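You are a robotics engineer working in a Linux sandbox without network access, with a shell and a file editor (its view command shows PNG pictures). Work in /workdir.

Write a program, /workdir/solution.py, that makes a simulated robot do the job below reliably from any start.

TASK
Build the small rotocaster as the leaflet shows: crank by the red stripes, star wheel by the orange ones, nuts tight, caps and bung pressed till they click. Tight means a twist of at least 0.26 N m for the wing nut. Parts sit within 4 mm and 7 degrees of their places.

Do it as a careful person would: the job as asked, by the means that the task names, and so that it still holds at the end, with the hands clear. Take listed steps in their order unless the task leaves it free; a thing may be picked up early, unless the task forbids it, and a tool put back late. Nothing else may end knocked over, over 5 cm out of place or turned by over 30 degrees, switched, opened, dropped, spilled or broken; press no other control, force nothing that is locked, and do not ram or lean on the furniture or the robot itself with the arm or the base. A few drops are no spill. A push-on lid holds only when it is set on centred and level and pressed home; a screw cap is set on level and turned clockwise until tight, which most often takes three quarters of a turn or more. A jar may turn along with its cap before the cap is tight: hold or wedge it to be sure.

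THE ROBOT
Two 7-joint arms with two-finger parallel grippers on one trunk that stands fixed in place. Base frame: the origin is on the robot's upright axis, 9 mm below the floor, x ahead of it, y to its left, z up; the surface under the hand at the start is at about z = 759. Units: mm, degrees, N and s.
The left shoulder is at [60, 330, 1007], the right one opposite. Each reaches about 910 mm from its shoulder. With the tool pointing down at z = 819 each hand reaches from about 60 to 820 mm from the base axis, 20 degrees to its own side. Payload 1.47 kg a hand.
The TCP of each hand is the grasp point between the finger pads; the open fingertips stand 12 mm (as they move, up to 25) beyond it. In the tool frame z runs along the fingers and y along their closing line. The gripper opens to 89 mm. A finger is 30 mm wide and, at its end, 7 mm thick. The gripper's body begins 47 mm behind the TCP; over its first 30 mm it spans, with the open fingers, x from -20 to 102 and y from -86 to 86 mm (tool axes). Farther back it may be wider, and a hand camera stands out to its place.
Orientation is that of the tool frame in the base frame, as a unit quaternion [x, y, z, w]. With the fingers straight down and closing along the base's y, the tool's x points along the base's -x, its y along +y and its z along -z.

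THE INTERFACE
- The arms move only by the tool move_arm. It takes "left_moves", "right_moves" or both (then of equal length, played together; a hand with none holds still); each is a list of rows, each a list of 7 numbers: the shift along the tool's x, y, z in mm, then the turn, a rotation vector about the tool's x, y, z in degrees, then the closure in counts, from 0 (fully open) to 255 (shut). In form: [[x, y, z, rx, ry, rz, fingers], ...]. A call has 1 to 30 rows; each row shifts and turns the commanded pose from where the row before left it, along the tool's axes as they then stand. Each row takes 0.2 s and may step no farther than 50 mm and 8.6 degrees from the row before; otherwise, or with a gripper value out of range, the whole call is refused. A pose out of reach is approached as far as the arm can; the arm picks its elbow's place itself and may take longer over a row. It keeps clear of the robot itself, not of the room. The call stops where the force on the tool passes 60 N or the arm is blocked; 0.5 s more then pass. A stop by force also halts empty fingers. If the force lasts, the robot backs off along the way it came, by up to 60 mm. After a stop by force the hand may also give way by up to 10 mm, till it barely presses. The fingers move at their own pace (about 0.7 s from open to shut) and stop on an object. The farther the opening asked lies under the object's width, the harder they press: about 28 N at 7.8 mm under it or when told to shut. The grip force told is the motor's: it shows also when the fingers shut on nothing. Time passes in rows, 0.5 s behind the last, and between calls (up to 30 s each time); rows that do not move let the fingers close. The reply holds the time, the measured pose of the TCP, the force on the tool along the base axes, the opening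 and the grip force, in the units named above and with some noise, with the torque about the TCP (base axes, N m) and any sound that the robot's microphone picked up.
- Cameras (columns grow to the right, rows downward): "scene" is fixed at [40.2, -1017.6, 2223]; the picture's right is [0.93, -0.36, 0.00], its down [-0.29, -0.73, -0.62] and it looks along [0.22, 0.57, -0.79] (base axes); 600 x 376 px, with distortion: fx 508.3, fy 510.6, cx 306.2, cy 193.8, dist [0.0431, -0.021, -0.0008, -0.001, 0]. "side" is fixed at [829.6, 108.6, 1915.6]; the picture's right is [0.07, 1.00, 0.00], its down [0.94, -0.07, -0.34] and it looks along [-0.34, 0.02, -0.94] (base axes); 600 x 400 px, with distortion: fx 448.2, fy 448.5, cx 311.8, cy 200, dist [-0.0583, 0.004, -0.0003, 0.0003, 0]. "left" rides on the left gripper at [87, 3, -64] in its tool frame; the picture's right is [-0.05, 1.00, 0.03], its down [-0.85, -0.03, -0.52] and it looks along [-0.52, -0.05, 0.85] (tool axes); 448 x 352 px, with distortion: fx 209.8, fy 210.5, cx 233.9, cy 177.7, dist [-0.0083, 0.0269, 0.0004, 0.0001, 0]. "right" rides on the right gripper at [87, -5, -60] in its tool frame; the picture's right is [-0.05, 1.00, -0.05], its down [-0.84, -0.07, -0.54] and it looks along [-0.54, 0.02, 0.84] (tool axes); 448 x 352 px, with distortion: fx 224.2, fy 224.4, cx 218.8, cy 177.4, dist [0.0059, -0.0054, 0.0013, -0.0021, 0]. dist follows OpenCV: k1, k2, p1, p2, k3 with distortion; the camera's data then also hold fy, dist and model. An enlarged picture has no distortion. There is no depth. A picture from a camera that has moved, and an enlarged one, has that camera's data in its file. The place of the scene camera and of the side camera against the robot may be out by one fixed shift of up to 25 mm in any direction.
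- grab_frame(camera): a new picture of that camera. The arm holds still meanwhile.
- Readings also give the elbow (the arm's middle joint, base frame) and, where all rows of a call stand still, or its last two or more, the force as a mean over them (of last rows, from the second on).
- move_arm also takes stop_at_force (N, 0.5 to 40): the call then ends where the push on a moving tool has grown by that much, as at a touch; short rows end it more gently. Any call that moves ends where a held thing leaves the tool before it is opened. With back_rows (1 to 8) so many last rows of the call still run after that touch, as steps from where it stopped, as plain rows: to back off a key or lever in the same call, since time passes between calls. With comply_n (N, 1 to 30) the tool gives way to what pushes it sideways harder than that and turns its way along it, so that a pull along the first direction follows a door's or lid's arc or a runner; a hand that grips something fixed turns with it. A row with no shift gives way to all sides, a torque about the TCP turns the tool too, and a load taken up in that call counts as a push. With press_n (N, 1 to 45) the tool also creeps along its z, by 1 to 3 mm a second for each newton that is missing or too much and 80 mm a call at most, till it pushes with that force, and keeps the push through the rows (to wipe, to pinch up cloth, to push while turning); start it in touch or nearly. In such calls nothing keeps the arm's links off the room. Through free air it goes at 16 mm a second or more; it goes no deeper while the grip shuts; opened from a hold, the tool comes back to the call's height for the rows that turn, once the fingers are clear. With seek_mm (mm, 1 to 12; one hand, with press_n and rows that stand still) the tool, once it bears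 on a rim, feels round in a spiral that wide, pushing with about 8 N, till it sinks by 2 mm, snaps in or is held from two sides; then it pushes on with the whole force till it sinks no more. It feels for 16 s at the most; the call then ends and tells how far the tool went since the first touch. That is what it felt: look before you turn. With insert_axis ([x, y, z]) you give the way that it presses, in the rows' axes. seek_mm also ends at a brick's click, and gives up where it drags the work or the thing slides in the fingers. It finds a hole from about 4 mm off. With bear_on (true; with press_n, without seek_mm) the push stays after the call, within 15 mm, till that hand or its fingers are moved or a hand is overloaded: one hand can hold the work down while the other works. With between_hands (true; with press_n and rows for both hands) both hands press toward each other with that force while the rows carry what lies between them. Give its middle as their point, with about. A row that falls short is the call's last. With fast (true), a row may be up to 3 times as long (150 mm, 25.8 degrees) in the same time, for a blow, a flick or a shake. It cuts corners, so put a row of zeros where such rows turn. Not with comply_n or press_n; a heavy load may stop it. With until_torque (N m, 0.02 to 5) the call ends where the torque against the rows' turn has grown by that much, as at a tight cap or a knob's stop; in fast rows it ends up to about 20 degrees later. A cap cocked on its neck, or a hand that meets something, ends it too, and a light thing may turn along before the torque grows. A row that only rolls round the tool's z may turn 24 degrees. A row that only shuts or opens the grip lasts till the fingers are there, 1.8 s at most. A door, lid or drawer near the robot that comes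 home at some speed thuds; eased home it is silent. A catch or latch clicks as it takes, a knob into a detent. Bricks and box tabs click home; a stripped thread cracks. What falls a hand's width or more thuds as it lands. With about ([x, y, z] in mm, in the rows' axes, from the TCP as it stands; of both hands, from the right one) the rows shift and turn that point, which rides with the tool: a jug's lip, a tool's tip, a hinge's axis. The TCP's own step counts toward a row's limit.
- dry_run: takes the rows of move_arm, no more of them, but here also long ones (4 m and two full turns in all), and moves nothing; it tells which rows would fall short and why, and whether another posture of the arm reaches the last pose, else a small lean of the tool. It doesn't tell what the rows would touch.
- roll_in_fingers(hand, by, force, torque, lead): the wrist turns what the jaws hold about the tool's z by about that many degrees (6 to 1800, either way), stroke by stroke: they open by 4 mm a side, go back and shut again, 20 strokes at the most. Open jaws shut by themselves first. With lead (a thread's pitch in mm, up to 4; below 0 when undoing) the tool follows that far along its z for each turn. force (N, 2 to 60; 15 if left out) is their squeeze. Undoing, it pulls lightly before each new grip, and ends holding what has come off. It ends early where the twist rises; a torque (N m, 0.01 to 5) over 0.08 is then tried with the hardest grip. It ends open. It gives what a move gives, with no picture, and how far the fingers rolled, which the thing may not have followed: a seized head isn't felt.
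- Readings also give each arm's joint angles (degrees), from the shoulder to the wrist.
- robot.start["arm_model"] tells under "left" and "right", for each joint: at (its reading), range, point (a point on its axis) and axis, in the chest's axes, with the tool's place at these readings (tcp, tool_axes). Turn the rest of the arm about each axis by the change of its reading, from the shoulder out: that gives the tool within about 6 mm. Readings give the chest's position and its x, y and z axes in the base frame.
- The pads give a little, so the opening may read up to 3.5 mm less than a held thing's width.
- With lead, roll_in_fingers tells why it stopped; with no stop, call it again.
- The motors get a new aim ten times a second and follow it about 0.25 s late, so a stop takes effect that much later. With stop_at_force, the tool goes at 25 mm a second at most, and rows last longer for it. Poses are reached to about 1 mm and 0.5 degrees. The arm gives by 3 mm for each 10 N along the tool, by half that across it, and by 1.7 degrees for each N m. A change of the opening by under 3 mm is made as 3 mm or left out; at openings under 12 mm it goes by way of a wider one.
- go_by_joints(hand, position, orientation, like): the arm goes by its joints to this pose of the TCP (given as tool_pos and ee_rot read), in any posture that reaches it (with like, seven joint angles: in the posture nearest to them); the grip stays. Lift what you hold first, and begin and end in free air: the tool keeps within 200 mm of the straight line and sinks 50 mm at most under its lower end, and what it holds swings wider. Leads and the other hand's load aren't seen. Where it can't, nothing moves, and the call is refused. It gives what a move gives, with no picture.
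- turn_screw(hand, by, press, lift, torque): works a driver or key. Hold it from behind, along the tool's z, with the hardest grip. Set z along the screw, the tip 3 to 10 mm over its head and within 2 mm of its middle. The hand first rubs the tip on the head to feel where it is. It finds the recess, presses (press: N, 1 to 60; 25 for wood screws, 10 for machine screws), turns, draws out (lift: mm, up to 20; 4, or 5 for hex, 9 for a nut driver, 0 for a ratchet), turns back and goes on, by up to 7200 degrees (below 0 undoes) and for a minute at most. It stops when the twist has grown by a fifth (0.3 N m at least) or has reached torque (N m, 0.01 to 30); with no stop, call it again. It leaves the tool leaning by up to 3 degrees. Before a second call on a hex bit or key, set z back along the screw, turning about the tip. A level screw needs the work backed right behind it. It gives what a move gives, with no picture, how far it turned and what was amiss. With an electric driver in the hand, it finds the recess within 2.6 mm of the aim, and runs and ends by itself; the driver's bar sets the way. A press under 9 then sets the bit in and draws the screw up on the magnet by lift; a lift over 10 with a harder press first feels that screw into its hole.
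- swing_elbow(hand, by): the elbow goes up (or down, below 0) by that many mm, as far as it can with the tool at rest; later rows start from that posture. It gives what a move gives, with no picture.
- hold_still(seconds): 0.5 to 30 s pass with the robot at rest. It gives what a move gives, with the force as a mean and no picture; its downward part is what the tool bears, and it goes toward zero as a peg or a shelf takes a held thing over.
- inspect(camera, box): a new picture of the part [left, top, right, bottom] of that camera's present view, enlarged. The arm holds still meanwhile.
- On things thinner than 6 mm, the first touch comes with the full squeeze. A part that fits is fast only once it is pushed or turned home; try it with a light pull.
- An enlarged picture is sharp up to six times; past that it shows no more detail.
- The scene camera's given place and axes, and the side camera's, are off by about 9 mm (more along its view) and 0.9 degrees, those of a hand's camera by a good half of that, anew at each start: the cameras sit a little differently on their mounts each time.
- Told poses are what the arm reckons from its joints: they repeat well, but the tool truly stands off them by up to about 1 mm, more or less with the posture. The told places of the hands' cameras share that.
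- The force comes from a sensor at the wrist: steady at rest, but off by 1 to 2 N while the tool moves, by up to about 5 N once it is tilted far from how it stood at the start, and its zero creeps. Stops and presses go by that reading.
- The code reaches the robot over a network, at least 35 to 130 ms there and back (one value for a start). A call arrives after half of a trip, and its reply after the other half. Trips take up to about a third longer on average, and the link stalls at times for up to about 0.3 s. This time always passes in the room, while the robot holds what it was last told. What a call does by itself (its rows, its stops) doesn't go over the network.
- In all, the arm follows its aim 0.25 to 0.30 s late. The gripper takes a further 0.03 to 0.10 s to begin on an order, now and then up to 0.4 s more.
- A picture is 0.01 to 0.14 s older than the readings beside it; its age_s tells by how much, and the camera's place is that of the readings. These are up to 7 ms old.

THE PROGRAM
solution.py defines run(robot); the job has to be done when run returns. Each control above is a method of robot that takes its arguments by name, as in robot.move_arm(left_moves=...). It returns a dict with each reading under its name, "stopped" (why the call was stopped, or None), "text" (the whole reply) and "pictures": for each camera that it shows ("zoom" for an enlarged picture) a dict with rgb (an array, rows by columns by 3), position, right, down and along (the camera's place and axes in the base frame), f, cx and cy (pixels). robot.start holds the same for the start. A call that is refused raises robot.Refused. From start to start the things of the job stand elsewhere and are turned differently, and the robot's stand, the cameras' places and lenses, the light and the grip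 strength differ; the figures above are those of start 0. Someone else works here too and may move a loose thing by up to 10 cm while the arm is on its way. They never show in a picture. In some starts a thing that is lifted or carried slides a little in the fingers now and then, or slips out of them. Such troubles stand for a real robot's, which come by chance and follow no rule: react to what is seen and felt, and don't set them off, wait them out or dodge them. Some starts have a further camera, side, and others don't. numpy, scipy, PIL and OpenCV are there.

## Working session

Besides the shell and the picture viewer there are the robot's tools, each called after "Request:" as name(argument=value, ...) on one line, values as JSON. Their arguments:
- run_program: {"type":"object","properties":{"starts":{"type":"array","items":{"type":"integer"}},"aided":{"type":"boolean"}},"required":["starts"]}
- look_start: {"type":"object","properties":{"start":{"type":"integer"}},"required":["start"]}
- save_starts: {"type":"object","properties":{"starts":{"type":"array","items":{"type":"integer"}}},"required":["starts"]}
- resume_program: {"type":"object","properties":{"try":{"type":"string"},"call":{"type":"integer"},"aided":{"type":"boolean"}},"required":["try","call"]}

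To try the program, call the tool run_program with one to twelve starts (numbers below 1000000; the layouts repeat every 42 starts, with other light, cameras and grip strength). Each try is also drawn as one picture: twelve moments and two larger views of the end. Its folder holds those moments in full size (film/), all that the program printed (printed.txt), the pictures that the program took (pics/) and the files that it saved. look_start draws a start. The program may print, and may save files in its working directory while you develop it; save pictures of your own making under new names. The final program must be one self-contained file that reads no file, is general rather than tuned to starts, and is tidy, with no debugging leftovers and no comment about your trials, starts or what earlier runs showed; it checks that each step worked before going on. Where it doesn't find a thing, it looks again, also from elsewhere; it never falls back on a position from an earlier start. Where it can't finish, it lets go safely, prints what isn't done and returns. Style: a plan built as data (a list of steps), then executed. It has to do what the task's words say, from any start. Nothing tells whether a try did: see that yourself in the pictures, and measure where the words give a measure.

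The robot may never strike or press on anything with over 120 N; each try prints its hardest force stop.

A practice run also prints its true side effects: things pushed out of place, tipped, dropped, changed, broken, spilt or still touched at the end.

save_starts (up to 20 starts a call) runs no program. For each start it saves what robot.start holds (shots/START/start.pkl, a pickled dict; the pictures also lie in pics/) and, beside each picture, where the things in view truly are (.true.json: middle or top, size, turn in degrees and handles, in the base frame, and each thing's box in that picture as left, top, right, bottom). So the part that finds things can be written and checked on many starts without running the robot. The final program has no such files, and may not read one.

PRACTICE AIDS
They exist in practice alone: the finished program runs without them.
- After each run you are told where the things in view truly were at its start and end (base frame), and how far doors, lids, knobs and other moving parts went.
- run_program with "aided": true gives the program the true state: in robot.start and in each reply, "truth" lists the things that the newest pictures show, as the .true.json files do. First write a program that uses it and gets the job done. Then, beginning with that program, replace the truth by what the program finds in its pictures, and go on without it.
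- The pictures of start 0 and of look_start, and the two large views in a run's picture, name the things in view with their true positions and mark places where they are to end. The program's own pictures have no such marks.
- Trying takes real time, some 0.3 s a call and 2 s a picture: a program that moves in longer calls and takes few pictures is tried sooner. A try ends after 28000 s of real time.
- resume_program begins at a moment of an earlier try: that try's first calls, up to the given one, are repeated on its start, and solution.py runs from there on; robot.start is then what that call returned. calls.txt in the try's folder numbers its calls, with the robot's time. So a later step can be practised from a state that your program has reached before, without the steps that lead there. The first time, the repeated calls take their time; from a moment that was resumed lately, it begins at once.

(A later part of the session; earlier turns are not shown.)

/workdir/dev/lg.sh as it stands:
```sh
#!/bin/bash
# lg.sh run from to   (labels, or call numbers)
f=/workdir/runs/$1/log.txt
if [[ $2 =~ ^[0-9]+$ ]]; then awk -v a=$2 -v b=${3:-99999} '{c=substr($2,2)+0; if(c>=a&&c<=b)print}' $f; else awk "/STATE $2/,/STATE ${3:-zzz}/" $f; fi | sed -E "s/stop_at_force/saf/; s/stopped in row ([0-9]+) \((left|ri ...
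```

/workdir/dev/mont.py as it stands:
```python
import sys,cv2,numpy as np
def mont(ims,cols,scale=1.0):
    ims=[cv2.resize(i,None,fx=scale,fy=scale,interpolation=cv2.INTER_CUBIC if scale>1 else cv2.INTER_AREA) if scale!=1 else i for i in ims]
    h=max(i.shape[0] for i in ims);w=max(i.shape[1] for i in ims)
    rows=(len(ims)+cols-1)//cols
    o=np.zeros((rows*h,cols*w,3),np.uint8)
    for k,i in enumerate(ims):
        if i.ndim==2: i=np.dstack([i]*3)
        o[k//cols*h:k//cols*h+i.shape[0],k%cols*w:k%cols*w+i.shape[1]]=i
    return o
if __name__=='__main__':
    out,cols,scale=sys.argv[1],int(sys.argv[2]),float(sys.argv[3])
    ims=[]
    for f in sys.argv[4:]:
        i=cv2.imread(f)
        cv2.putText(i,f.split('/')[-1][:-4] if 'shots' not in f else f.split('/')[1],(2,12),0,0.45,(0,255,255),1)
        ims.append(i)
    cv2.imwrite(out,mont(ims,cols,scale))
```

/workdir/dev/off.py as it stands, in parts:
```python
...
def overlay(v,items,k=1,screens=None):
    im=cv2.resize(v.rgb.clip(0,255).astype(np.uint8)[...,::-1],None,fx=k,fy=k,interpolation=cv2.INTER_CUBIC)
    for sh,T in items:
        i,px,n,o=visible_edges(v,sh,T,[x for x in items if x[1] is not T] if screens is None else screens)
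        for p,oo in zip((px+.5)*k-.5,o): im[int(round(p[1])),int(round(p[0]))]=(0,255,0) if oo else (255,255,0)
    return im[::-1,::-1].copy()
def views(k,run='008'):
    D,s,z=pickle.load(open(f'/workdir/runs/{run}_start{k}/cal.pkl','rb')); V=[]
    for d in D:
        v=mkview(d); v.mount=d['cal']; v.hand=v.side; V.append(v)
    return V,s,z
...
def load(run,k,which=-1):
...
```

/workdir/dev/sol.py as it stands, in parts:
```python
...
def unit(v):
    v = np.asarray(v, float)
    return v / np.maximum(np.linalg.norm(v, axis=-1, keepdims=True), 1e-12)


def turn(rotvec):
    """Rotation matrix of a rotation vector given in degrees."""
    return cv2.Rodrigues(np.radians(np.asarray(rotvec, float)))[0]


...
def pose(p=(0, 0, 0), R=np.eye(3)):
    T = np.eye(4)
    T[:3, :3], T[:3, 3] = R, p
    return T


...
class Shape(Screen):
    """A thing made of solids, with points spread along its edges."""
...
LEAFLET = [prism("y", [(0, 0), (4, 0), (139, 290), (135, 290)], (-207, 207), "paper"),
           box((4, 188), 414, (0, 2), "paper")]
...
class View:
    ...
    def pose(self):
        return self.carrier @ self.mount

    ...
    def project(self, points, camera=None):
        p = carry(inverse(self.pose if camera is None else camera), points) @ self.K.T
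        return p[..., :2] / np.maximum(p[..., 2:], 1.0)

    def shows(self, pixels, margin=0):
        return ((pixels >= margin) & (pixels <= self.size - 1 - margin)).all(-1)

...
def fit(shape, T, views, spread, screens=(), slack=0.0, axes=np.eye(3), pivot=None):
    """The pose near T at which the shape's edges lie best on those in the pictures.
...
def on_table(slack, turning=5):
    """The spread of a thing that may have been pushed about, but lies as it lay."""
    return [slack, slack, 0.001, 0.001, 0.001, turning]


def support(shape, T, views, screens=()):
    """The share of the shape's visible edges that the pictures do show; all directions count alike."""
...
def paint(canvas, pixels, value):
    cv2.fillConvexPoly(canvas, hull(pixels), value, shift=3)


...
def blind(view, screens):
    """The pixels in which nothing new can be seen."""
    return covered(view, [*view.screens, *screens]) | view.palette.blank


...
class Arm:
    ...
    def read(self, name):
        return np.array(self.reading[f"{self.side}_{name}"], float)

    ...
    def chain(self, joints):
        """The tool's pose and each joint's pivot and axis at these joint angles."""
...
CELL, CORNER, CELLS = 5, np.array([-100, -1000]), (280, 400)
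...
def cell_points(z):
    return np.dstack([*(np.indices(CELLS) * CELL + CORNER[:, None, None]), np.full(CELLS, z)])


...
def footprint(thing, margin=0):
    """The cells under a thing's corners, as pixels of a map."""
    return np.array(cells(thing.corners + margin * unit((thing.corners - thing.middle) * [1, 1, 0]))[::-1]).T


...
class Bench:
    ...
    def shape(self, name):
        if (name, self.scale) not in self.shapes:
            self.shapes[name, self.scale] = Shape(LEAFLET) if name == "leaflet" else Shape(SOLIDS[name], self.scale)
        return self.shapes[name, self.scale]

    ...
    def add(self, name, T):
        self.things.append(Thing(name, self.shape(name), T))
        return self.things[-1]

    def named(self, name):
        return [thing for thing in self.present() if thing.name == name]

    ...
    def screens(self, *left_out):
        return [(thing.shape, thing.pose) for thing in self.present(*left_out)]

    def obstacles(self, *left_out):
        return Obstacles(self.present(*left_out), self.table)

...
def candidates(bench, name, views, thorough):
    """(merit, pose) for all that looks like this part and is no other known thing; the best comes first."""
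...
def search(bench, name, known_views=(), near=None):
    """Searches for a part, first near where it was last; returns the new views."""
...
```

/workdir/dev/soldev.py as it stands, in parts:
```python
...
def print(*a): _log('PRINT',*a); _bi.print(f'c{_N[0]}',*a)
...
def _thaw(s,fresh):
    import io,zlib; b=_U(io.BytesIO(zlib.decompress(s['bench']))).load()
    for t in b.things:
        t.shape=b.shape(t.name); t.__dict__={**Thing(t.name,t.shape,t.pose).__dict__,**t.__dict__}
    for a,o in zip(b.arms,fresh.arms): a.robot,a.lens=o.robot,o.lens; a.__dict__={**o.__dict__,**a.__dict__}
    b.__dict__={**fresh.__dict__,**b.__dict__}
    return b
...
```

```bash
cd /workdir; grep -n "STATE\|PRINT\| take " runs/025_start6/log.txt | cut -c1-130 | head -50; dev/lg.sh 025_start6 845 856 | cut -c1-220
```

```text
17:[146s c74 p27] == STATE peg
18:[146s c74 p27]  take peg right 0.68 [0, 0] w 14.62 [ 360. -456.  776.]
37:[177s c104 p33] == STATE orange-side rest
38:[177s c104 p33]  take rest left 0.48 [0, 0] w 37.59 [334. 516. 813.]
53:[206s c135 p39] == STATE plain-side rest
54:[206s c135 p39]  take rest left 0.08 [0, 0] w 37.59 [406. 639. 813.]
100:[279s c211 p50] == STATE red-side upright
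101:[279s c211 p50]  take upright right 0.48 [0, 0] w 15.66 [ 646. -341.  834.]
117:[324s c240 p56] == STATE plain-side upright
118:[324s c240 p56]  take upright right 0.08 [0, 0] w 15.66 [ 657. -279.  834.]
133:[366s c266 p62] == STATE outer frame
134:[366s c266 p62]  take outer frame left 0.86 [0, 0] w 14.83 [703. 408. 766.]
149:[399s c294 p68] == STATE inner frame
150:[399s c294 p68]  take inner frame left 2.11 [0, 0] w 12.63 [359. 357. 787.]
165:[430s c317 p74] == STATE red-side upright's cap
166:[430s c317 p74]  take black cap right 20.48 [37, 53] w 40.3 [ 549. -323.  759.]
509:[921s c717 p89] PRINT red-side upright's cap: the black cap won't go in
525:[942s c733 p93]  take black cap right 23.23 [45, 45] w 40.3 [ 290. -120.  759.]
590:[1012s c787 p100] == STATE plain-side upright's cap
591:[1016s c787 p100]  take black cap right 1.81 [0, 0] w 40.3 [ 493. -248.  759.]
610:[1037s c804 p102]  take black cap right 20.49 [38, 52] w 40.3 [ 350. -134.  759.]
656:[1084s c843 p109] == STATE orange-side frame cap
657:[1084s c843 p109]  take blue cap left 21.42 [52, 37] w 40.3 [ 370. -362.  759.]
668:[1094s c851 p109] PRINT orange-side frame cap: the left hand can't get down to its place
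672:[1096s c853 p109]  take blue cap left 21.02 [52, 37] w 40.3 [ 370. -362.  759.]
680:[1099s c858 p109] PRINT orange-side frame cap: the left hand can't get down to its place
684:[1101s c860 p109]  take blue cap left 21.02 [52, 37] w 40.3 [ 370. -362.  759.]
692:[1103s c865 p109] PRINT orange-side frame cap: the left hand can't get down to its place
696:[1105s c867 p109]  take blue cap left 21.02 [52, 37] w 40.3 [ 370. -362.  759.]
704:[1108s c872 p109] PRINT orange-side frame cap: the left hand can't get down to its place
708:[1109s c874 p109]  take blue cap left 21.02 [52, 37] w 40.3 [ 370. -362.  759.]
716:[1112s c879 p109] PRINT orange-side frame cap: the left hand can't get down to its place
720:[1114s c881 p109]  take blue cap left 21.02 [52, 37] w 40.3 [ 370. -362.  759.]
728:[1117s c886 p109] PRINT orange-side frame cap: the left hand can't get down to its place
732:[1118s c888 p109]  take blue cap left 21.02 [52, 37] w 40.3 [ 370. -362.  759.]
740:[1121s c893 p109] PRINT orange-side frame cap: the left hand can't get down to its place
747:[1127s c898 p109] PRINT Not done: orange-side frame cap, plain-side frame cap, crank, star wheel, lower mould, upper mould, ba
748:[1127s c898 p109] == STATE end
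749:[1127s c898 p109] PRINT real 1127 cpu 54 pics 109
[c845 p109] go_b r
[c846 p109] l {} {left hand out of reach, approached as far as the arm can: row 28 (row 28: the arm would meet the other arm; short by 19.0 mm and 2.0 degrees), stops so far: 1} [348.7 -274.3 997.5] F
[c847 p109] l {} {stops so far: 1} [348.8 -274. 998.] F [-2.2 1.3 -.6] M [-.17 -.31 -.13] g 70.7
[c847 p109] REFUSED go_by_joints it found no way there; nothing moved
[c848 p109] l {} {stops so far: 1} [348.8 -273.8 1023.1] F [-1.7 .8 -.1] M [-.1 -.2 -.09] g 70.7
[c848 p109] REFUSED go_by_joints it found no way there; nothing moved
[c849 p109] l {} {stops so far: 1} [348.4 -273.9 1083.5] F [-2.1 1.3 -.3] M [-.16 -.26 -.13] g 70.7
[c850 p109] go_b l
[c851 p109] l {} {left hand out of reach, approached as far as the arm can: row 1 (row 1: the arm would meet the other arm; short by 19.0 mm and .0 degrees), stops so far: 1} [358.8 -359.5 1038.1] F [
[c851 p109] PRINT orange-side frame cap: the left hand cant get down to its place
[c852 p109] l {} {stops so far: 1} [357.6 -359.3 1057.5] F [-2.5 1.2 -.1] M [-.13 -.25 -.11] g 70.7
[c853 p109] l {} {stops so far: 1} [357.9 -359.3 1092.2] F [-1.8 1.4 .2] M [-.14 -.17 -.16] g 70.7
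[c853 p109] (state)
[c853 p109] take blue cap left 21.02 [52, 37] w 40.3 [370. -362. 759.]
[c854 p109] l {} {left hand out of reach, approached as far as the arm can: row 3 (row 3: the arm would meet the other arm; short by 14.0 mm and .0 degrees), stops so far: 1} [358.2 -359.7 1037.8] F [
[c854 p109] REFUSED go_by_joints it found no way there; nothing moved
[c855 p109] l {} {stops so far: 1} [358.5 -359.7 1062.9] F [-2.2 1.4 .8] M [-.12 -.14 -.14] g 70.7
[c855 p109] REFUSED go_by_joints it found no way there; nothing moved
[c856 p109] l {} {stops so far: 1} [358.1 -359.2 1122.5] F [-2.3 1.3 -.1] M [-.14 -.26 -.12] g 70.7
```

```bash
cd /workdir; dev/lg.sh 025_start6 317 385 | cut -c1-150
```

```text
[c317 p74] host outer frame [-.2 -.1 -.2] [-. . .] sup .79
[c317 p74] CHECK [-.3 -.5 -.7 .3 -.1 -.1]
[c317 p74] == STATE red-side uprights cap
[c317 p74] take black cap right 20.48 [37, 53] w 40.3 [549. -323. 759.]
[c321 p75] sight black cap [.4 -.2 -.3] [-. -. -.] sup .92
[c331 p76] hand black cap [-.4 -.2 .] [-. .4 -.] sup .95
[c332 p77] sight upright [.3 1. .4] [-.5 -. .4] sup .82
[c335 p77] r {saf: 4} {right hand out of reach, approached as far as the arm can: row 10 (row 10: the arm would meet the other arm; short by 4.0 mm an
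[c336 p78] hand black cap [-. -. .] [-. .1 -.] sup .94
[c336 p78] host upright [-.1 .4 -.1] [-.1 -.1 -.2] sup .72
[c339 p78] r {p1} {right hand out of reach, approached as far as the arm can: "row 1 (row 1: the arm would meet the robots body; short by .0 mm and .0
[c342 p78] r {p1} {right hand out of reach, approached as far as the arm can: "row 1 (row 1: the arm would meet the robots body; short by .0 mm and .0
[c345 p78] r {p1} {right hand out of reach, approached as far as the arm can: "row 1 (row 1: the arm would meet the robots body; short by .0 mm and .0
[c348 p78] r {p1} {right hand out of reach, approached as far as the arm can: "row 1 (row 1: the arm would meet the robots body; short by .0 mm and .0
[c351 p78] r {p1} {right hand out of reach, approached as far as the arm can: "row 1 (row 1: the arm would meet the robots body; short by .0 mm and .0
[c354 p78] r {p1} {right hand out of reach, approached as far as the arm can: "row 1 (row 1: the arm would meet the robots body; short by .0 mm and .0
[c357 p78] r {p1} {right hand out of reach, approached as far as the arm can: "row 1 (row 1: the arm would meet the robots body; short by .0 mm and .0
[c360 p78] r {p1} {right hand out of reach, approached as far as the arm can: "row 1 (row 1: the arm would meet the robots body; short by .0 mm and .0
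[c361 p78] SHORT 59.68
[c362 p78] r {p1} {right hand out of reach, approached as far as the arm can: "row 4 (row 4: the arm would meet the robots body; short by .0 mm and .0
[c365 p79] hand black cap [. -. .] [. . -.] sup .94
[c365 p79] host upright [-.2 .1 -.] [. -.3 -.3] sup .81
[c366 p79] r {} {right hand out of reach, approached as far as the arm can: row 1 (row 1: the arm would meet the other arm; short by 25.0 mm and .0 de
[c367 p79] r {} {right hand out of reach, approached as far as the arm can: row 1 (row 1: the arm would meet the other arm; short by 26.0 mm and .0 de
[c368 p79] r {} {right hand out of reach, approached as far as the arm can: row 1 (row 1: the arm would meet the other arm; short by 25.0 mm and .0 de
[c369 p79] r {} {right hand out of reach, approached as far as the arm can: row 1 (row 1: the arm would meet the other arm; short by 25.0 mm and .0 de
[c371 p79] r {p1} {right hand out of reach, approached as far as the arm can: "row 1 (row 1: the arm would meet the robots body; short by .0 mm and .0
[c374 p79] r {p1} {right hand out of reach, approached as far as the arm can: "row 1 (row 1: the arm would meet the robots body; short by .0 mm and .0
[c377 p79] r {p1} {right hand out of reach, approached as far as the arm can: "row 1 (row 1: the arm would meet the robots body; short by .0 mm and .0
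[c380 p79] r {p1} {right hand out of reach, approached as far as the arm can: "row 1 (row 1: the arm would meet the robots body; short by .0 mm and .0
[c383 p79] r {p1} {right hand out of reach, approached as far as the arm can: "row 1 (row 1: the arm would meet the robots body; short by .0 mm and .0
[c385 p79] r {saf: 3} {the right wrist leant on something, up to 5 N: } [302. 118.5 972.5] F [.4 .2 -.1] M [. .05 -.04] g 40.7
```

```bash
cd /workdir/dev; cat > meet.py <<'E'
from off import *
import re,os,ast
def recs(run):
    s=open(f'/workdir/runs/{run}/texts.txt').read()
    for blk in re.split(r'\n(?=\d+ [a-z_]+ \{)',s):
        if 'would meet' in blk or 'leant on' in blk:
            J={sd_:np.array(ast.literal_eval(re.search(sd_+r'_joint angles: (.*)',blk).group(1))) for sd_ in('left','right')}
            why=re.search(r"(would meet [a-z' ]+|the \w+ [\w ]+ leant on)",blk).group(1)
            side=re.search(r'(left|right) hand out of reach|the (left|right) [\w ]+ leant',blk); side=side.group(1) or side.group(2)
            yield int(blk.split()[0]),side,why,J
if __name__=='__main__':
  for run in sorted(os.listdir('/workdir/runs')):
    if not os.path.exists(f'/workdir/runs/{run}/texts.txt') or not os.path.exists(f'/workdir/runs/{run}/start.pkl'): continue
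    b=Bench(NS(start=pickle.load(open(f'/workdir/runs/{run}/start.pkl','rb')))); last=None
    for c,side,why,J in recs(run):
        a=b.arms[side=='right']; o=b.arms[side=='left']
        T,P,A=a.chain(J[side]); To,Po,_=o.chain(J[o.side])
        key=(why,tuple((P[4]/25).round()))
        if key==last: continue
        last=key
        print(run,c,side[0],why[-14:],'tcp',T[:3,3].round(),'j7',P[6].round(),'wr',P[4].round(),'el',P[3].round(),'o_el',Po[3].round())
E
python3 meet.py | awk '!s[$1 $4 $5 $6 int($2/400)]++' | head -30 | sed -E 's/ +/ /g; s/\.//g'; grep -h "leant on" ../runs/*/texts.txt | sed -E 's/,.*//' | sort | uniq -c; grep -l "leant on" ../runs/*/texts.txt
```

```text
024_start1 397 r the other arm tcp [428 243 890] j7 [300 244 967] wr [ 223 169 1027] el [ 9 -78 1156] o_el [ 20 276 1297]
024_start1 402 r the other arm tcp [431 259 953] j7 [ 301 259 1028] wr [ 230 187 1098] el [ 100 -118 1213] o_el [ 20 276 1297]
025_start3 293 l rearm leant on tcp [ 414 -297 832] j7 [ 507 -207 907] wr [515 -94 955] el [ 327 198 1007] o_el [ 20 -275 1297]
025_start6 335 r the other arm tcp [301 118 980] j7 [ 208 190 1072] wr [ 141 174 1174] el [ 136 -169 1246] o_el [ -31 319 1290]
025_start6 339 r e robot's body tcp [302 118 980] j7 [ 208 191 1072] wr [ 138 174 1172] el [ 269 -119 1030] o_el [ -31 319 1290]
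025_start6 385 r wrist leant on tcp [302 118 973] j7 [ 208 191 1065] wr [ 139 175 1166] el [ 270 -120 1027] o_el [ -31 319 1290]
025_start6 403 r e robot's body tcp [303 118 971] j7 [ 210 190 1064] wr [ 143 173 1166] el [ 272 -122 1026] o_el [ -31 319 1290]
025_start6 430 r the other arm tcp [303 118 965] j7 [ 210 190 1058] wr [ 143 174 1160] el [ 273 -123 1023] o_el [ -31 319 1290]
025_start6 446 r wrist leant on tcp [303 118 957] j7 [ 210 190 1050] wr [ 144 174 1153] el [ 274 -124 1019] o_el [ -31 319 1290]
025_start6 846 l the other arm tcp [ 349 -275 998] j7 [ 241 -249 1099] wr [ 159 -163 1134] el [ -41 119 1192] o_el [ 20 -275 1297]
     14 the left forearm leant on something
     39 the right wrist leant on something
../runs/025_start3/texts.txt
../runs/025_start6/texts.txt
```

```bash
cd /workdir; python3 - <<'E'
import cv2,glob
f=sorted(glob.glob('runs/025_start6/film/*')); print(f[:20])
a=cv2.imread('start0/pics/000_scene.png'); b=cv2.imread('start0/pics/000_side.png'); c=cv2.imread(f[7]); print(a.shape,b.shape,c.shape)
import numpy as np
h=400
cv2.imwrite('/tmp/s.png',np.hstack([cv2.resize(x,(int(x.shape[1]*h/x.shape[0]),h)) for x in (cv2.imread('shots/0/pics/000_side.png') if glob.glob('shots/0/pics/000_side.png') else b,c)]))
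E
```

```text
['runs/025_start6/film/00_0s.png', 'runs/025_start6/film/01_41s.png', 'runs/025_start6/film/02_105s.png', 'runs/025_start6/film/03_177s.png', 'runs/025_start6/film/04_248s.png', 'runs/025_start6/film/05_385s.png', 'runs/025_start6/film/06_535s.png', 'runs/025_start6/film/07_838s.png', 'runs/025_start6/film/08_983s.png', 'runs/025_start6/film/09_1151s.png', 'runs/025_start6/film/10_1420s.png', 'runs/025_start6/film/11_1611s.png']
(376, 600, 3) (400, 600, 3) (400, 640, 3)
```

View /tmp/s.png

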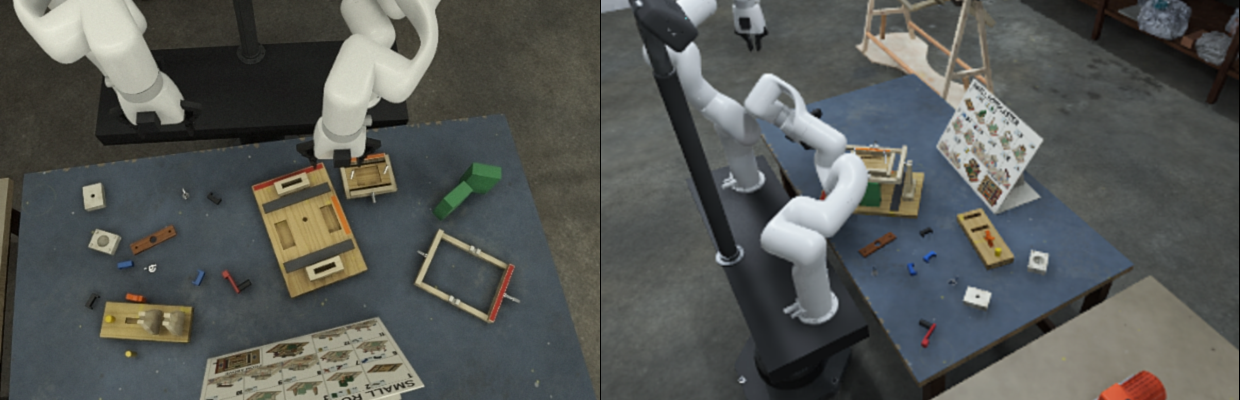

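```bash
cd /workdir/dev; cat > t_.py <<'E'
from off import *
import re,os,ast
def forearm(self,T):
    back=T[:3,3]-247*T[:3,2]; out=back-self.shoulder
    elbow=self.shoulder+0.42*out+Z*np.sqrt(max(295**2-0.42**2*out@out,0))
    return np.linspace(elbow,back+76*unit(np.cross(T[:3,2],np.cross(elbow-back,T[:3,2]))),9)
for r,k in[(25,3),(25,2),(25,5),(25,6),(24,1),(18,0)]:
    run=f'{r:03d}_start{k}'; S=pickle.load(open(f'/workdir/runs/{run}/states.pkl','rb')); f=Bench(NS(start=pickle.load(open(f'/workdir/runs/{run}/start.pkl','rb'))))
    s=open(f'/workdir/runs/{run}/texts.txt').read(); out=[]; cur=None
    for blk in re.split(r'\n(?=\d+ [a-z_]+ \{)',s):
        c=int(blk.split()[0]); st=[x for x in S if x['call']<=c]
        if not st or 'left_joint' not in blk: continue
        if cur is not st[-1]: cur=st[-1]; b=sd._thaw(cur,f); tree=cKDTree(b.obstacles().points)
        for a in b.arms:
            J=np.array(ast.literal_eval(re.search(a.side+r'_joint angles: (.*)',blk).group(1))); T,P,A=a.chain(J)
            real=P[4]+np.linspace(0,340,9)[:,None]*A[4]; g=forearm(a,T)
            out.append((round(tree.query(real)[0].min()),round(tree.query(g)[0].min()),round(np.linalg.norm(g[-1]-P[4])),round(np.linalg.norm(g[0]-P[3])),round(P[4][2]-b.table),c,a.side[0],'L'*('leant' in blk)))
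    out.sort(); seen=set(); o=[]
    for x in out:
        if (x[5]//40,x[7]) not in seen and len(o)<5: seen.add((x[5]//40,x[7])); o.append(x)
    print(run,*o, 'minwrist',min(x[4] for x in out))
E
python3 t_.py | sed "s/, /,/g; s/'//g"
```

```text
025_start3 (3,297,4,124,304,338,r,) (6,260,7,72,294,80,r,) (7,260,7,72,293,79,r,) (7,275,10,72,408,177,r,) (26,256,2,128,395,631,r,) minwrist 190
025_start2 (1,222,30,28,255,567,r,) (3,192,43,33,235,551,r,) (6,183,5,63,275,296,r,) (7,198,3,90,301,785,r,) (8,257,2,93,280,628,r,) minwrist 219
025_start5 (5,220,15,89,283,287,r,) (8,203,6,59,283,740,r,) (8,267,1,82,298,574,r,) (17,256,0,106,279,553,r,) (17,259,4,93,294,83,r,) minwrist 214
025_start6 (3,249,2,161,351,799,r,) (3,249,2,161,351,804,r,) (4,240,8,81,252,740,r,) (5,229,17,99,252,326,r,) (7,264,51,77,308,319,r,) minwrist 252
024_start1 (2,265,4,120,276,725,r,) (5,259,12,68,275,459,r,) (6,216,7,136,303,760,r,) (7,222,12,55,248,527,r,) (23,177,11,81,374,655,r,) minwrist 124
018_start0 (11,189,24,96,275,398,r,) (13,253,14,78,277,321,r,) (16,167,11,51,203,408,r,) (19,256,1,115,274,766,r,) (19,274,13,84,298,317,r,) minwrist 202
```

```bash
cd /workdir/dev; sed -i 's/\*A\[4\]; g=/*A[4]*np.sign(A[4]@(P[3]-P[4])); g=/' t_.py; python3 t_.py | sed "s/, /,/g; s/'//g"
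```

```text
025_start3 (62,70,13,88,211,293,l,L) (82,38,19,75,190,324,l,L) (87,39,20,82,197,318,l,) (87,40,20,82,197,320,l,) (102,104,2,90,230,532,l,) minwrist 190
025_start2 (81,40,26,65,233,508,l,) (160,156,6,54,276,417,r,) (169,179,14,76,274,303,r,) (183,186,5,80,284,788,r,) (184,187,5,79,294,602,r,) minwrist 219
025_start5 (125,121,7,52,270,332,l,) (198,203,6,59,283,740,r,) (200,215,21,73,275,609,l,) (205,206,2,82,275,426,r,) (206,207,3,77,275,452,l,) minwrist 214
025_start6 (105,274,19,273,385,700,r,) (109,272,19,270,382,459,r,L) (110,272,19,270,382,481,r,) (110,272,19,270,382,482,r,L) (111,271,21,270,384,649,r,) minwrist 252
024_start1 (119,122,11,56,274,467,r,) (126,214,141,109,124,642,r,) (139,148,23,59,253,419,r,) (145,235,139,95,147,638,r,) (155,161,23,82,328,573,r,) minwrist 124
018_start0 (105,98,4,54,206,463,l,) (158,157,5,48,282,79,r,) (159,158,5,48,283,80,r,) (161,164,5,58,274,518,l,) (163,168,8,66,274,524,l,) minwrist 202
```

```bash
cd /workdir/dev; cat > t_.py <<'E'
from off import *
b,V=load(25,3,0); views=[v for v in V[:24] if v.name=='wide']
b.things=[t for t in b.things if t.name!='wing nut']
c=candidates(b,'wing nut',views,False)
print([(round(s,2),T[:2,3].round()) for s,T in c])
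L=b.named('leaflet')[0]
ims=[overlay(views[i],[(L.shape,L.pose)]+[(b.shape('wing nut'),T) for s,T in c if s>.3],1.3) for i in (3,4,7,8)]
cv2.imwrite('/tmp/s.png',np.vstack([np.hstack(ims[:2]),np.hstack(ims[2:])]))
E
python3 t_.py
```

```text
[(np.float64(0.42), array([825., 149.])), (np.float64(0.42), array([ 624., -215.])), (np.float64(0.38), array([252., 135.])), (np.float64(0.33), array([831., 150.])), (np.float64(0.33), array([856., 147.])), (np.float64(0.31), array([856., 147.])), (np.float64(0.28), array([906., 142.])), (np.float64(0.22), array([ 290., -408.])), (np.float64(0.21), array([ 290., -407.])), (np.float64(0.18), array([895., 138.])), (np.float64(0.16), array([ 290., -409.]))]
```

View /tmp/s.png

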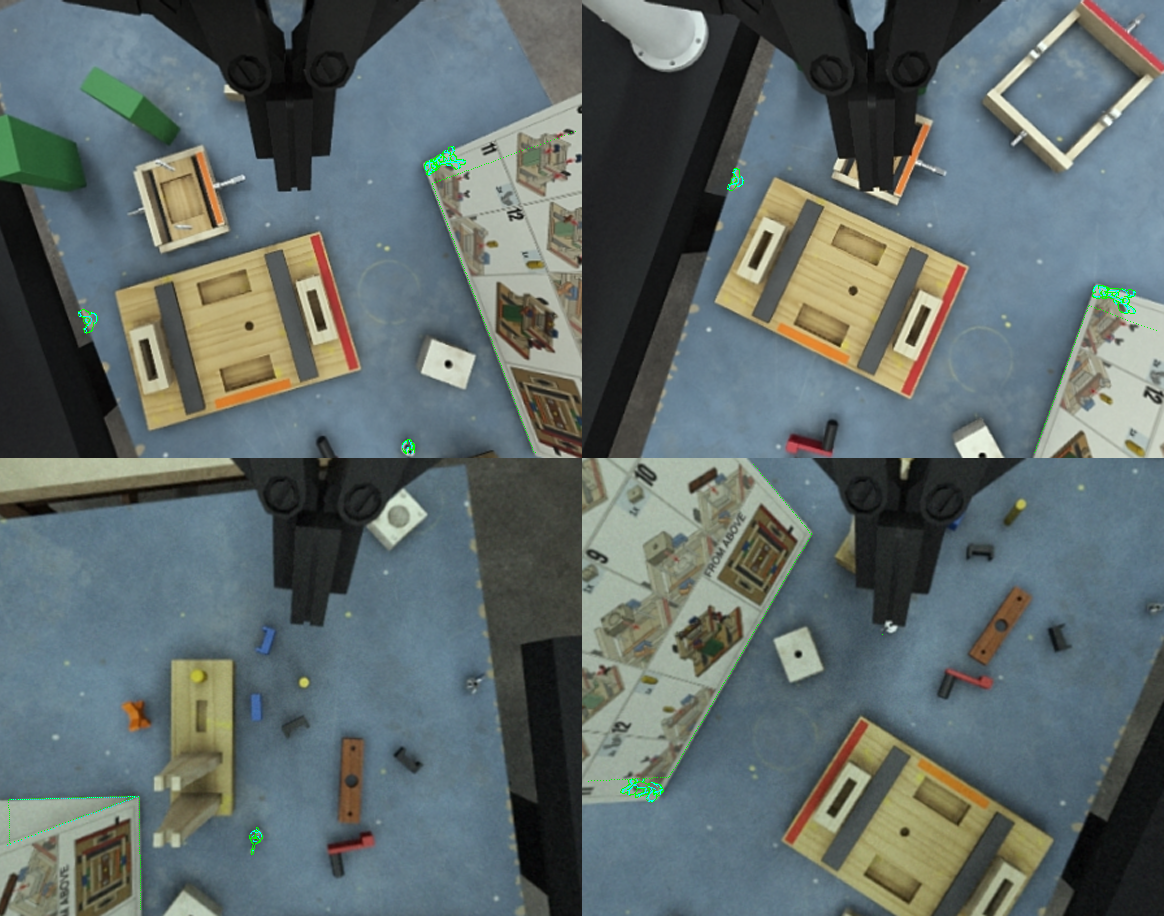

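```bash
cd /workdir/dev; grep -h "sight wing nut\|examine" ../runs/0{18,22,23,24,25}*/log.txt | sed -E 's/^\[[^]]*\] +//; s/\[.*\] sup//' | cut -c1-28 | tr '\n' ';'; cat > t_.py <<'E'
from off import *
rows=[]
def crops(views,p,n=5):
    o=[]
    for v in views:
        px=v.project(np.array(p))
        if v.shows(px,14) and not blind(v,[])[int(px[1]),int(px[0])]:
            o.append(cv2.resize(cv2.getRectSubPix(v.rgb.astype(np.uint8),(40,40),tuple(map(float,px)))[::-1,::-1,::-1],None,fx=3,fy=3,interpolation=cv2.INTER_CUBIC))
    o=o[:n]; return np.hstack(o+[np.zeros((120,120,3),np.uint8)]*(n-len(o)))
for r,k in[(25,3),(25,2),(25,5),(25,6),(24,1),(18,0),(17,4)]:
    b,V=load(r,k,0); views=[v for v in V[:24] if v.name=='wide']
    P=[t.middle for t in b.named('wing nut')]
    if k==3: P[1]=(290,-408,754)
    print(k,[np.round(p[:2]).tolist() for p in P],[round(t.pose[2,2],1) for t in b.named('wing nut')])
    rows.append(np.hstack([crops(views,p) for p in P]))
cv2.imwrite('/tmp/s.png',np.vstack(rows))
E
python3 t_.py
```

```text
examine blue cap 0.0 [490.  ;examine star wheel 0.16 [484;sight wing nut  0.86;examine wing nut 0.49 [ 330.;sight wing nut  0.91;sight wing nut  0.92;sight wing nut  0.93;sight wing nut  0.93;examine bung 0.72 [487.2 141;sight wing nut  0.66;examine wing nut 0.5 [ 499.7;sight wing nut  0.8;sight wing nut  0.87;examine crank 0.7 [488.2 191;sight wing nut  0.93;sight wing nut  0.8;sight wing nut  0.89;sight wing nut  0.4;examine wing nut 0.44 [820.5;sight wing nut  0.38;examine wing nut 0.47 [820.3;sight wing nut  0.48;examine wing nut 0.41 [825.8;sight wing nut  0.38;examine star wheel 0.56 [ 70;sight wing nut  0.91;sight wing nut  0.87;3 [[624.0, -215.0], [290, -408]] [np.float64(1.0), np.float64(1.0)]
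2 [[674.0, -371.0], [403.0, -322.0]] [np.float64(1.0), np.float64(1.0)]
5 [[601.0, -222.0], [639.0, -313.0]] [np.float64(1.0), np.float64(1.0)]
6 [[455.0, -468.0], [785.0, 134.0]] [np.float64(1.0), np.float64(1.0)]
1 [[500.0, -287.0], [331.0, -136.0]] [np.float64(1.0), np.float64(1.0)]
0 [[570.0, -264.0], [374.0, -183.0]] [np.float64(1.0), np.float64(1.0)]
4 [] []Traceback (most recent call last):
  File "/workdir/dev/t_.py", line 15, in <module>
    rows.append(np.hstack([crops(views,p) for p in P]))
                ~~~~~~~~~^^^^^^^^^^^^^^^^^^^^^^^^^^^^^
    return _nx.concatenate(arrs, 1, dtype=dtype, casting=casting)
           ~~~~~~~~~~~~~~~^^^^^^^^^^^^^^^^^^^^^^^^^^^^^^^^^^^^^^^
ValueError: need at least one array to concatenate
```

View /tmp/s.png

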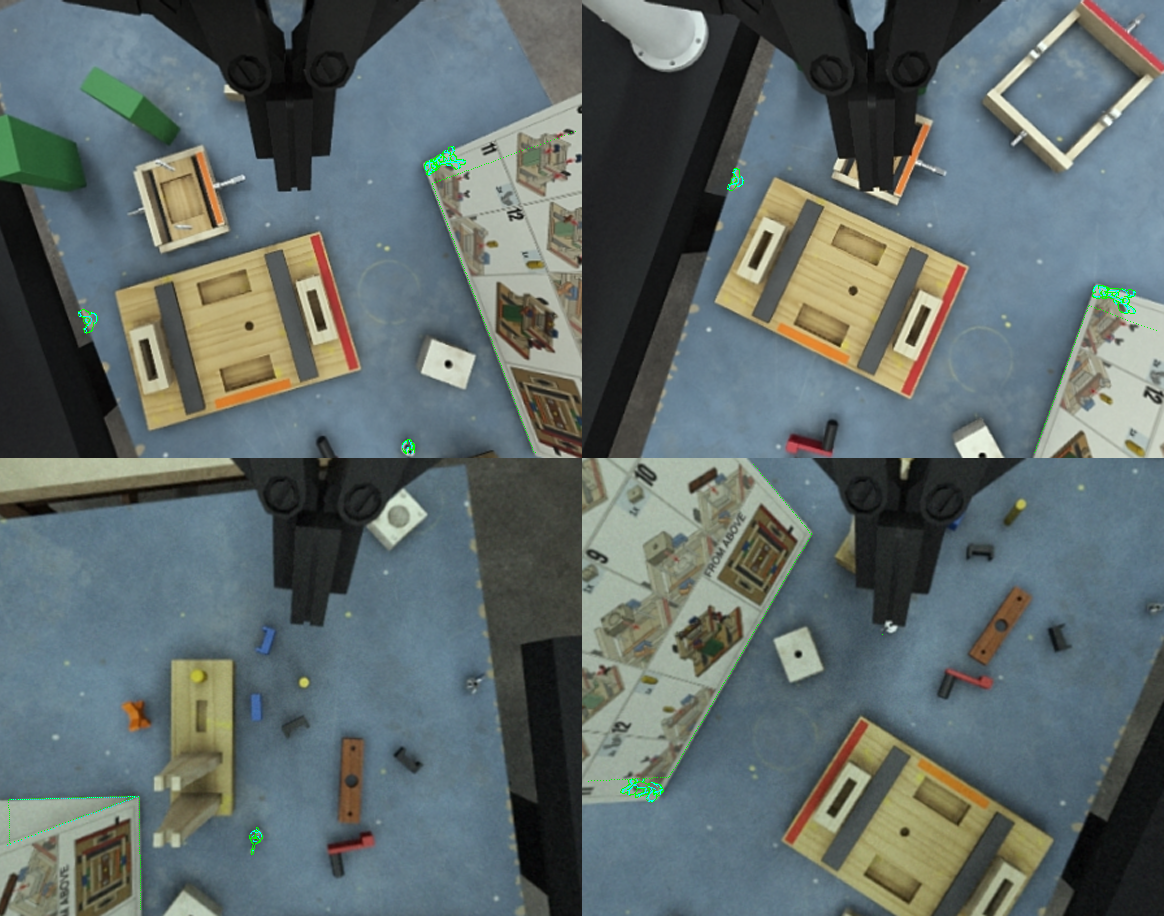

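```bash
cd /workdir/dev; sed -i 's/,(17,4)\]/]/; /print(k/d' t_.py; python3 t_.py && echo ok
```

```text
ok
```

View /tmp/s.png

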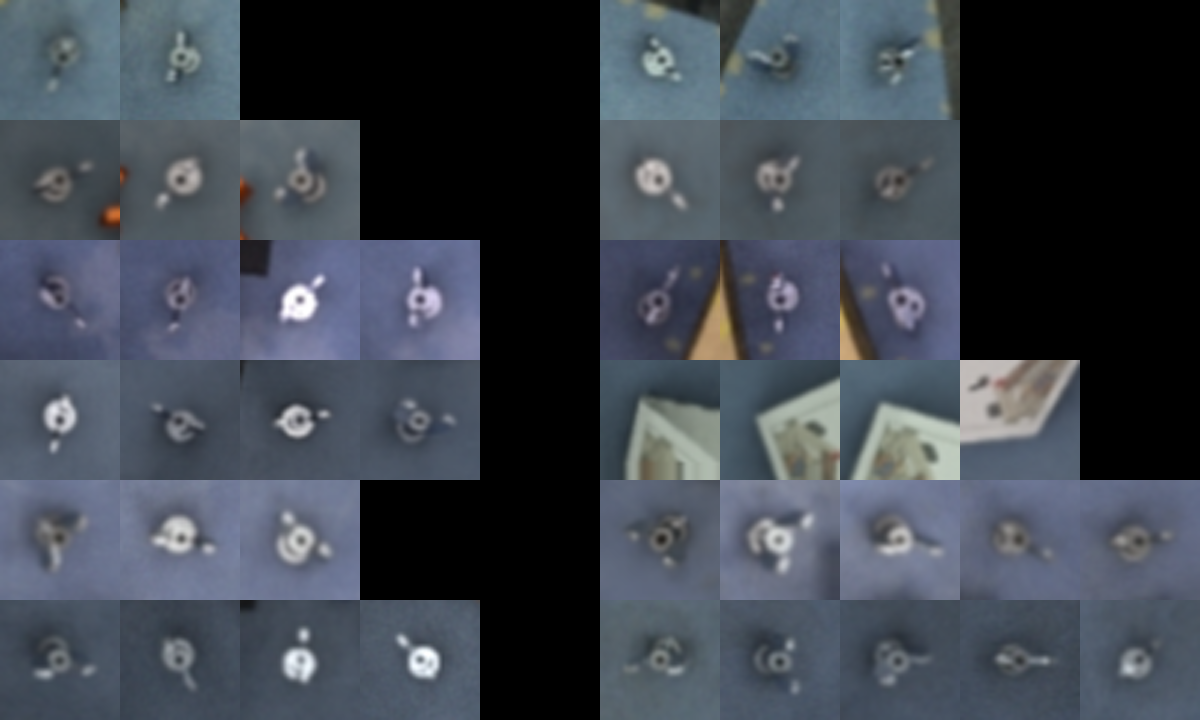

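```bash
cd /workdir/dev; cat > t_.py <<'E'
from off import *
for r,k in[(25,3),(25,2),(25,5),(25,6),(24,1),(18,0),(17,4)]:
    b,V=load(r,k,0); views=[v for v in V[:24] if v.name=='wide']; L=b.named('leaflet')[0]; o=[]
    lv=[v for v in V[20:32] if v.name=='leaflet']
    for s in np.arange(.9,1.11,.02):
        sh=Shape(LEAFLET,s); T=fit(sh,L.pose,views,on_table(8,2),b.screens(L),15); o.append((round(support(sh,T,views,b.screens(L)),2),round(s,2),round(support(sh,T,lv),2)))
    print(k,round(b.scale,3),*[tuple(map(float,x)) for x in sorted(o)[::-1][:4]])
E
python3 t_.py
```

```text
3 0.932 (0.77, 1.08, 0.4) (0.72, 1.06, 0.34) (0.66, 1.1, 0.37) (0.64, 1.04, 0.35)
2 0.98 (0.84, 1.0, 0.42) (0.78, 0.98, 0.47) (0.74, 1.02, 0.38) (0.72, 0.94, 0.34)
5 0.967 (0.8, 0.94, 0.49) (0.72, 0.96, 0.36) (0.7, 0.92, 0.48) (0.66, 1.0, 0.34)
6 1.044 (0.68, 1.02, 0.37) (0.64, 0.96, 0.45) (0.63, 0.98, 0.33) (0.63, 0.94, 0.33)
1 1.074 (0.7, 1.02, 0.43) (0.68, 1.04, 0.38) (0.66, 1.0, 0.42) (0.65, 0.92, 0.31)
0 0.932 (0.72, 1.0, 0.46) (0.7, 0.9, 0.43) (0.67, 0.96, 0.47) (0.65, 0.94, 0.42)
4 0.972 (0.75, 0.98, 0.0) (0.68, 1.0, 0.0) (0.64, 1.02, 0.0) (0.63, 1.04, 0.0)
```

```bash
cd /workdir/dev; cat > t_.py <<'E'
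from off import *
ims=[]
for r,k in[(25,3),(25,2),(25,5),(25,6),(24,1),(18,0)]:
    b,V=load(r,k,0); views=[v for v in V[:24] if v.name=='wide']; L=b.named('leaflet')[0]; o=[]
    lv=[v for v in V[20:32] if v.name=='leaflet']; points=cell_points(b.table)
    evidence, best = np.float32(b.bare > 0.5), (-np.inf, None)
    paint(evidence, footprint(b.placed["board"]), 0.6); t=time.time()
    for yaw,size in itertools.product(range(-30, 31, 2),np.arange(.9,1.11,.02)):
        offsets = np.dstack([*(np.indices((121, 121)) - 60) * CELL]) @ turn(Z * yaw)[:2, :2]/size
        ahead, aside = offsets[..., 0], np.abs(offsets[..., 1])
        zones = [(-1, (ahead > 0) & (ahead < 180) & (aside < 207)),(-.5, (ahead > 0) & (ahead < 30) & (aside < 207)), (-.5, (ahead > 0) & (ahead < 90) & (aside < 207)&(aside>177)), (1, (ahead < 0) & (ahead > -30) & (aside < 207)),
                 (1, (ahead > 0) & (ahead < 90) & (aside > 207) & (aside < 237))]
        scores = cv2.filter2D(evidence, -1, sum(weight * zone / zone.sum() for weight, zone in zones))
        _, score, _, at = cv2.minMaxLoc(scores)
        best = max(best, (score, pose(points[at[::-1]], turn(Z * yaw)),size), key=lambda entry: entry[0])
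    sh=Shape(LEAFLET,best[2]); T=fit(sh,best[1],views,on_table(4,1),b.screens(L),7)
    print(k,round(best[0],2),round(best[2],2),round(support(sh,T,views,b.screens(L)),2),round(time.time()-t,1))
    ims.append(overlay(lv[0],[(sh,T)],420/lv[0].size[0]))
cv2.imwrite('/tmp/s.png',np.vstack([np.hstack(ims[:3]),np.hstack(ims[3:])]))
E
python3 t_.py && echo ok
```

```text
3 1.78 1.08 0.77 1.4
2 1.95 1.02 0.74 1.4
5 1.92 0.94 0.8 1.4
6 1.76 1.06 0.56 1.4
1 1.93 1.02 0.69 1.4
0 1.93 1.04 0.64 1.4
ok
```

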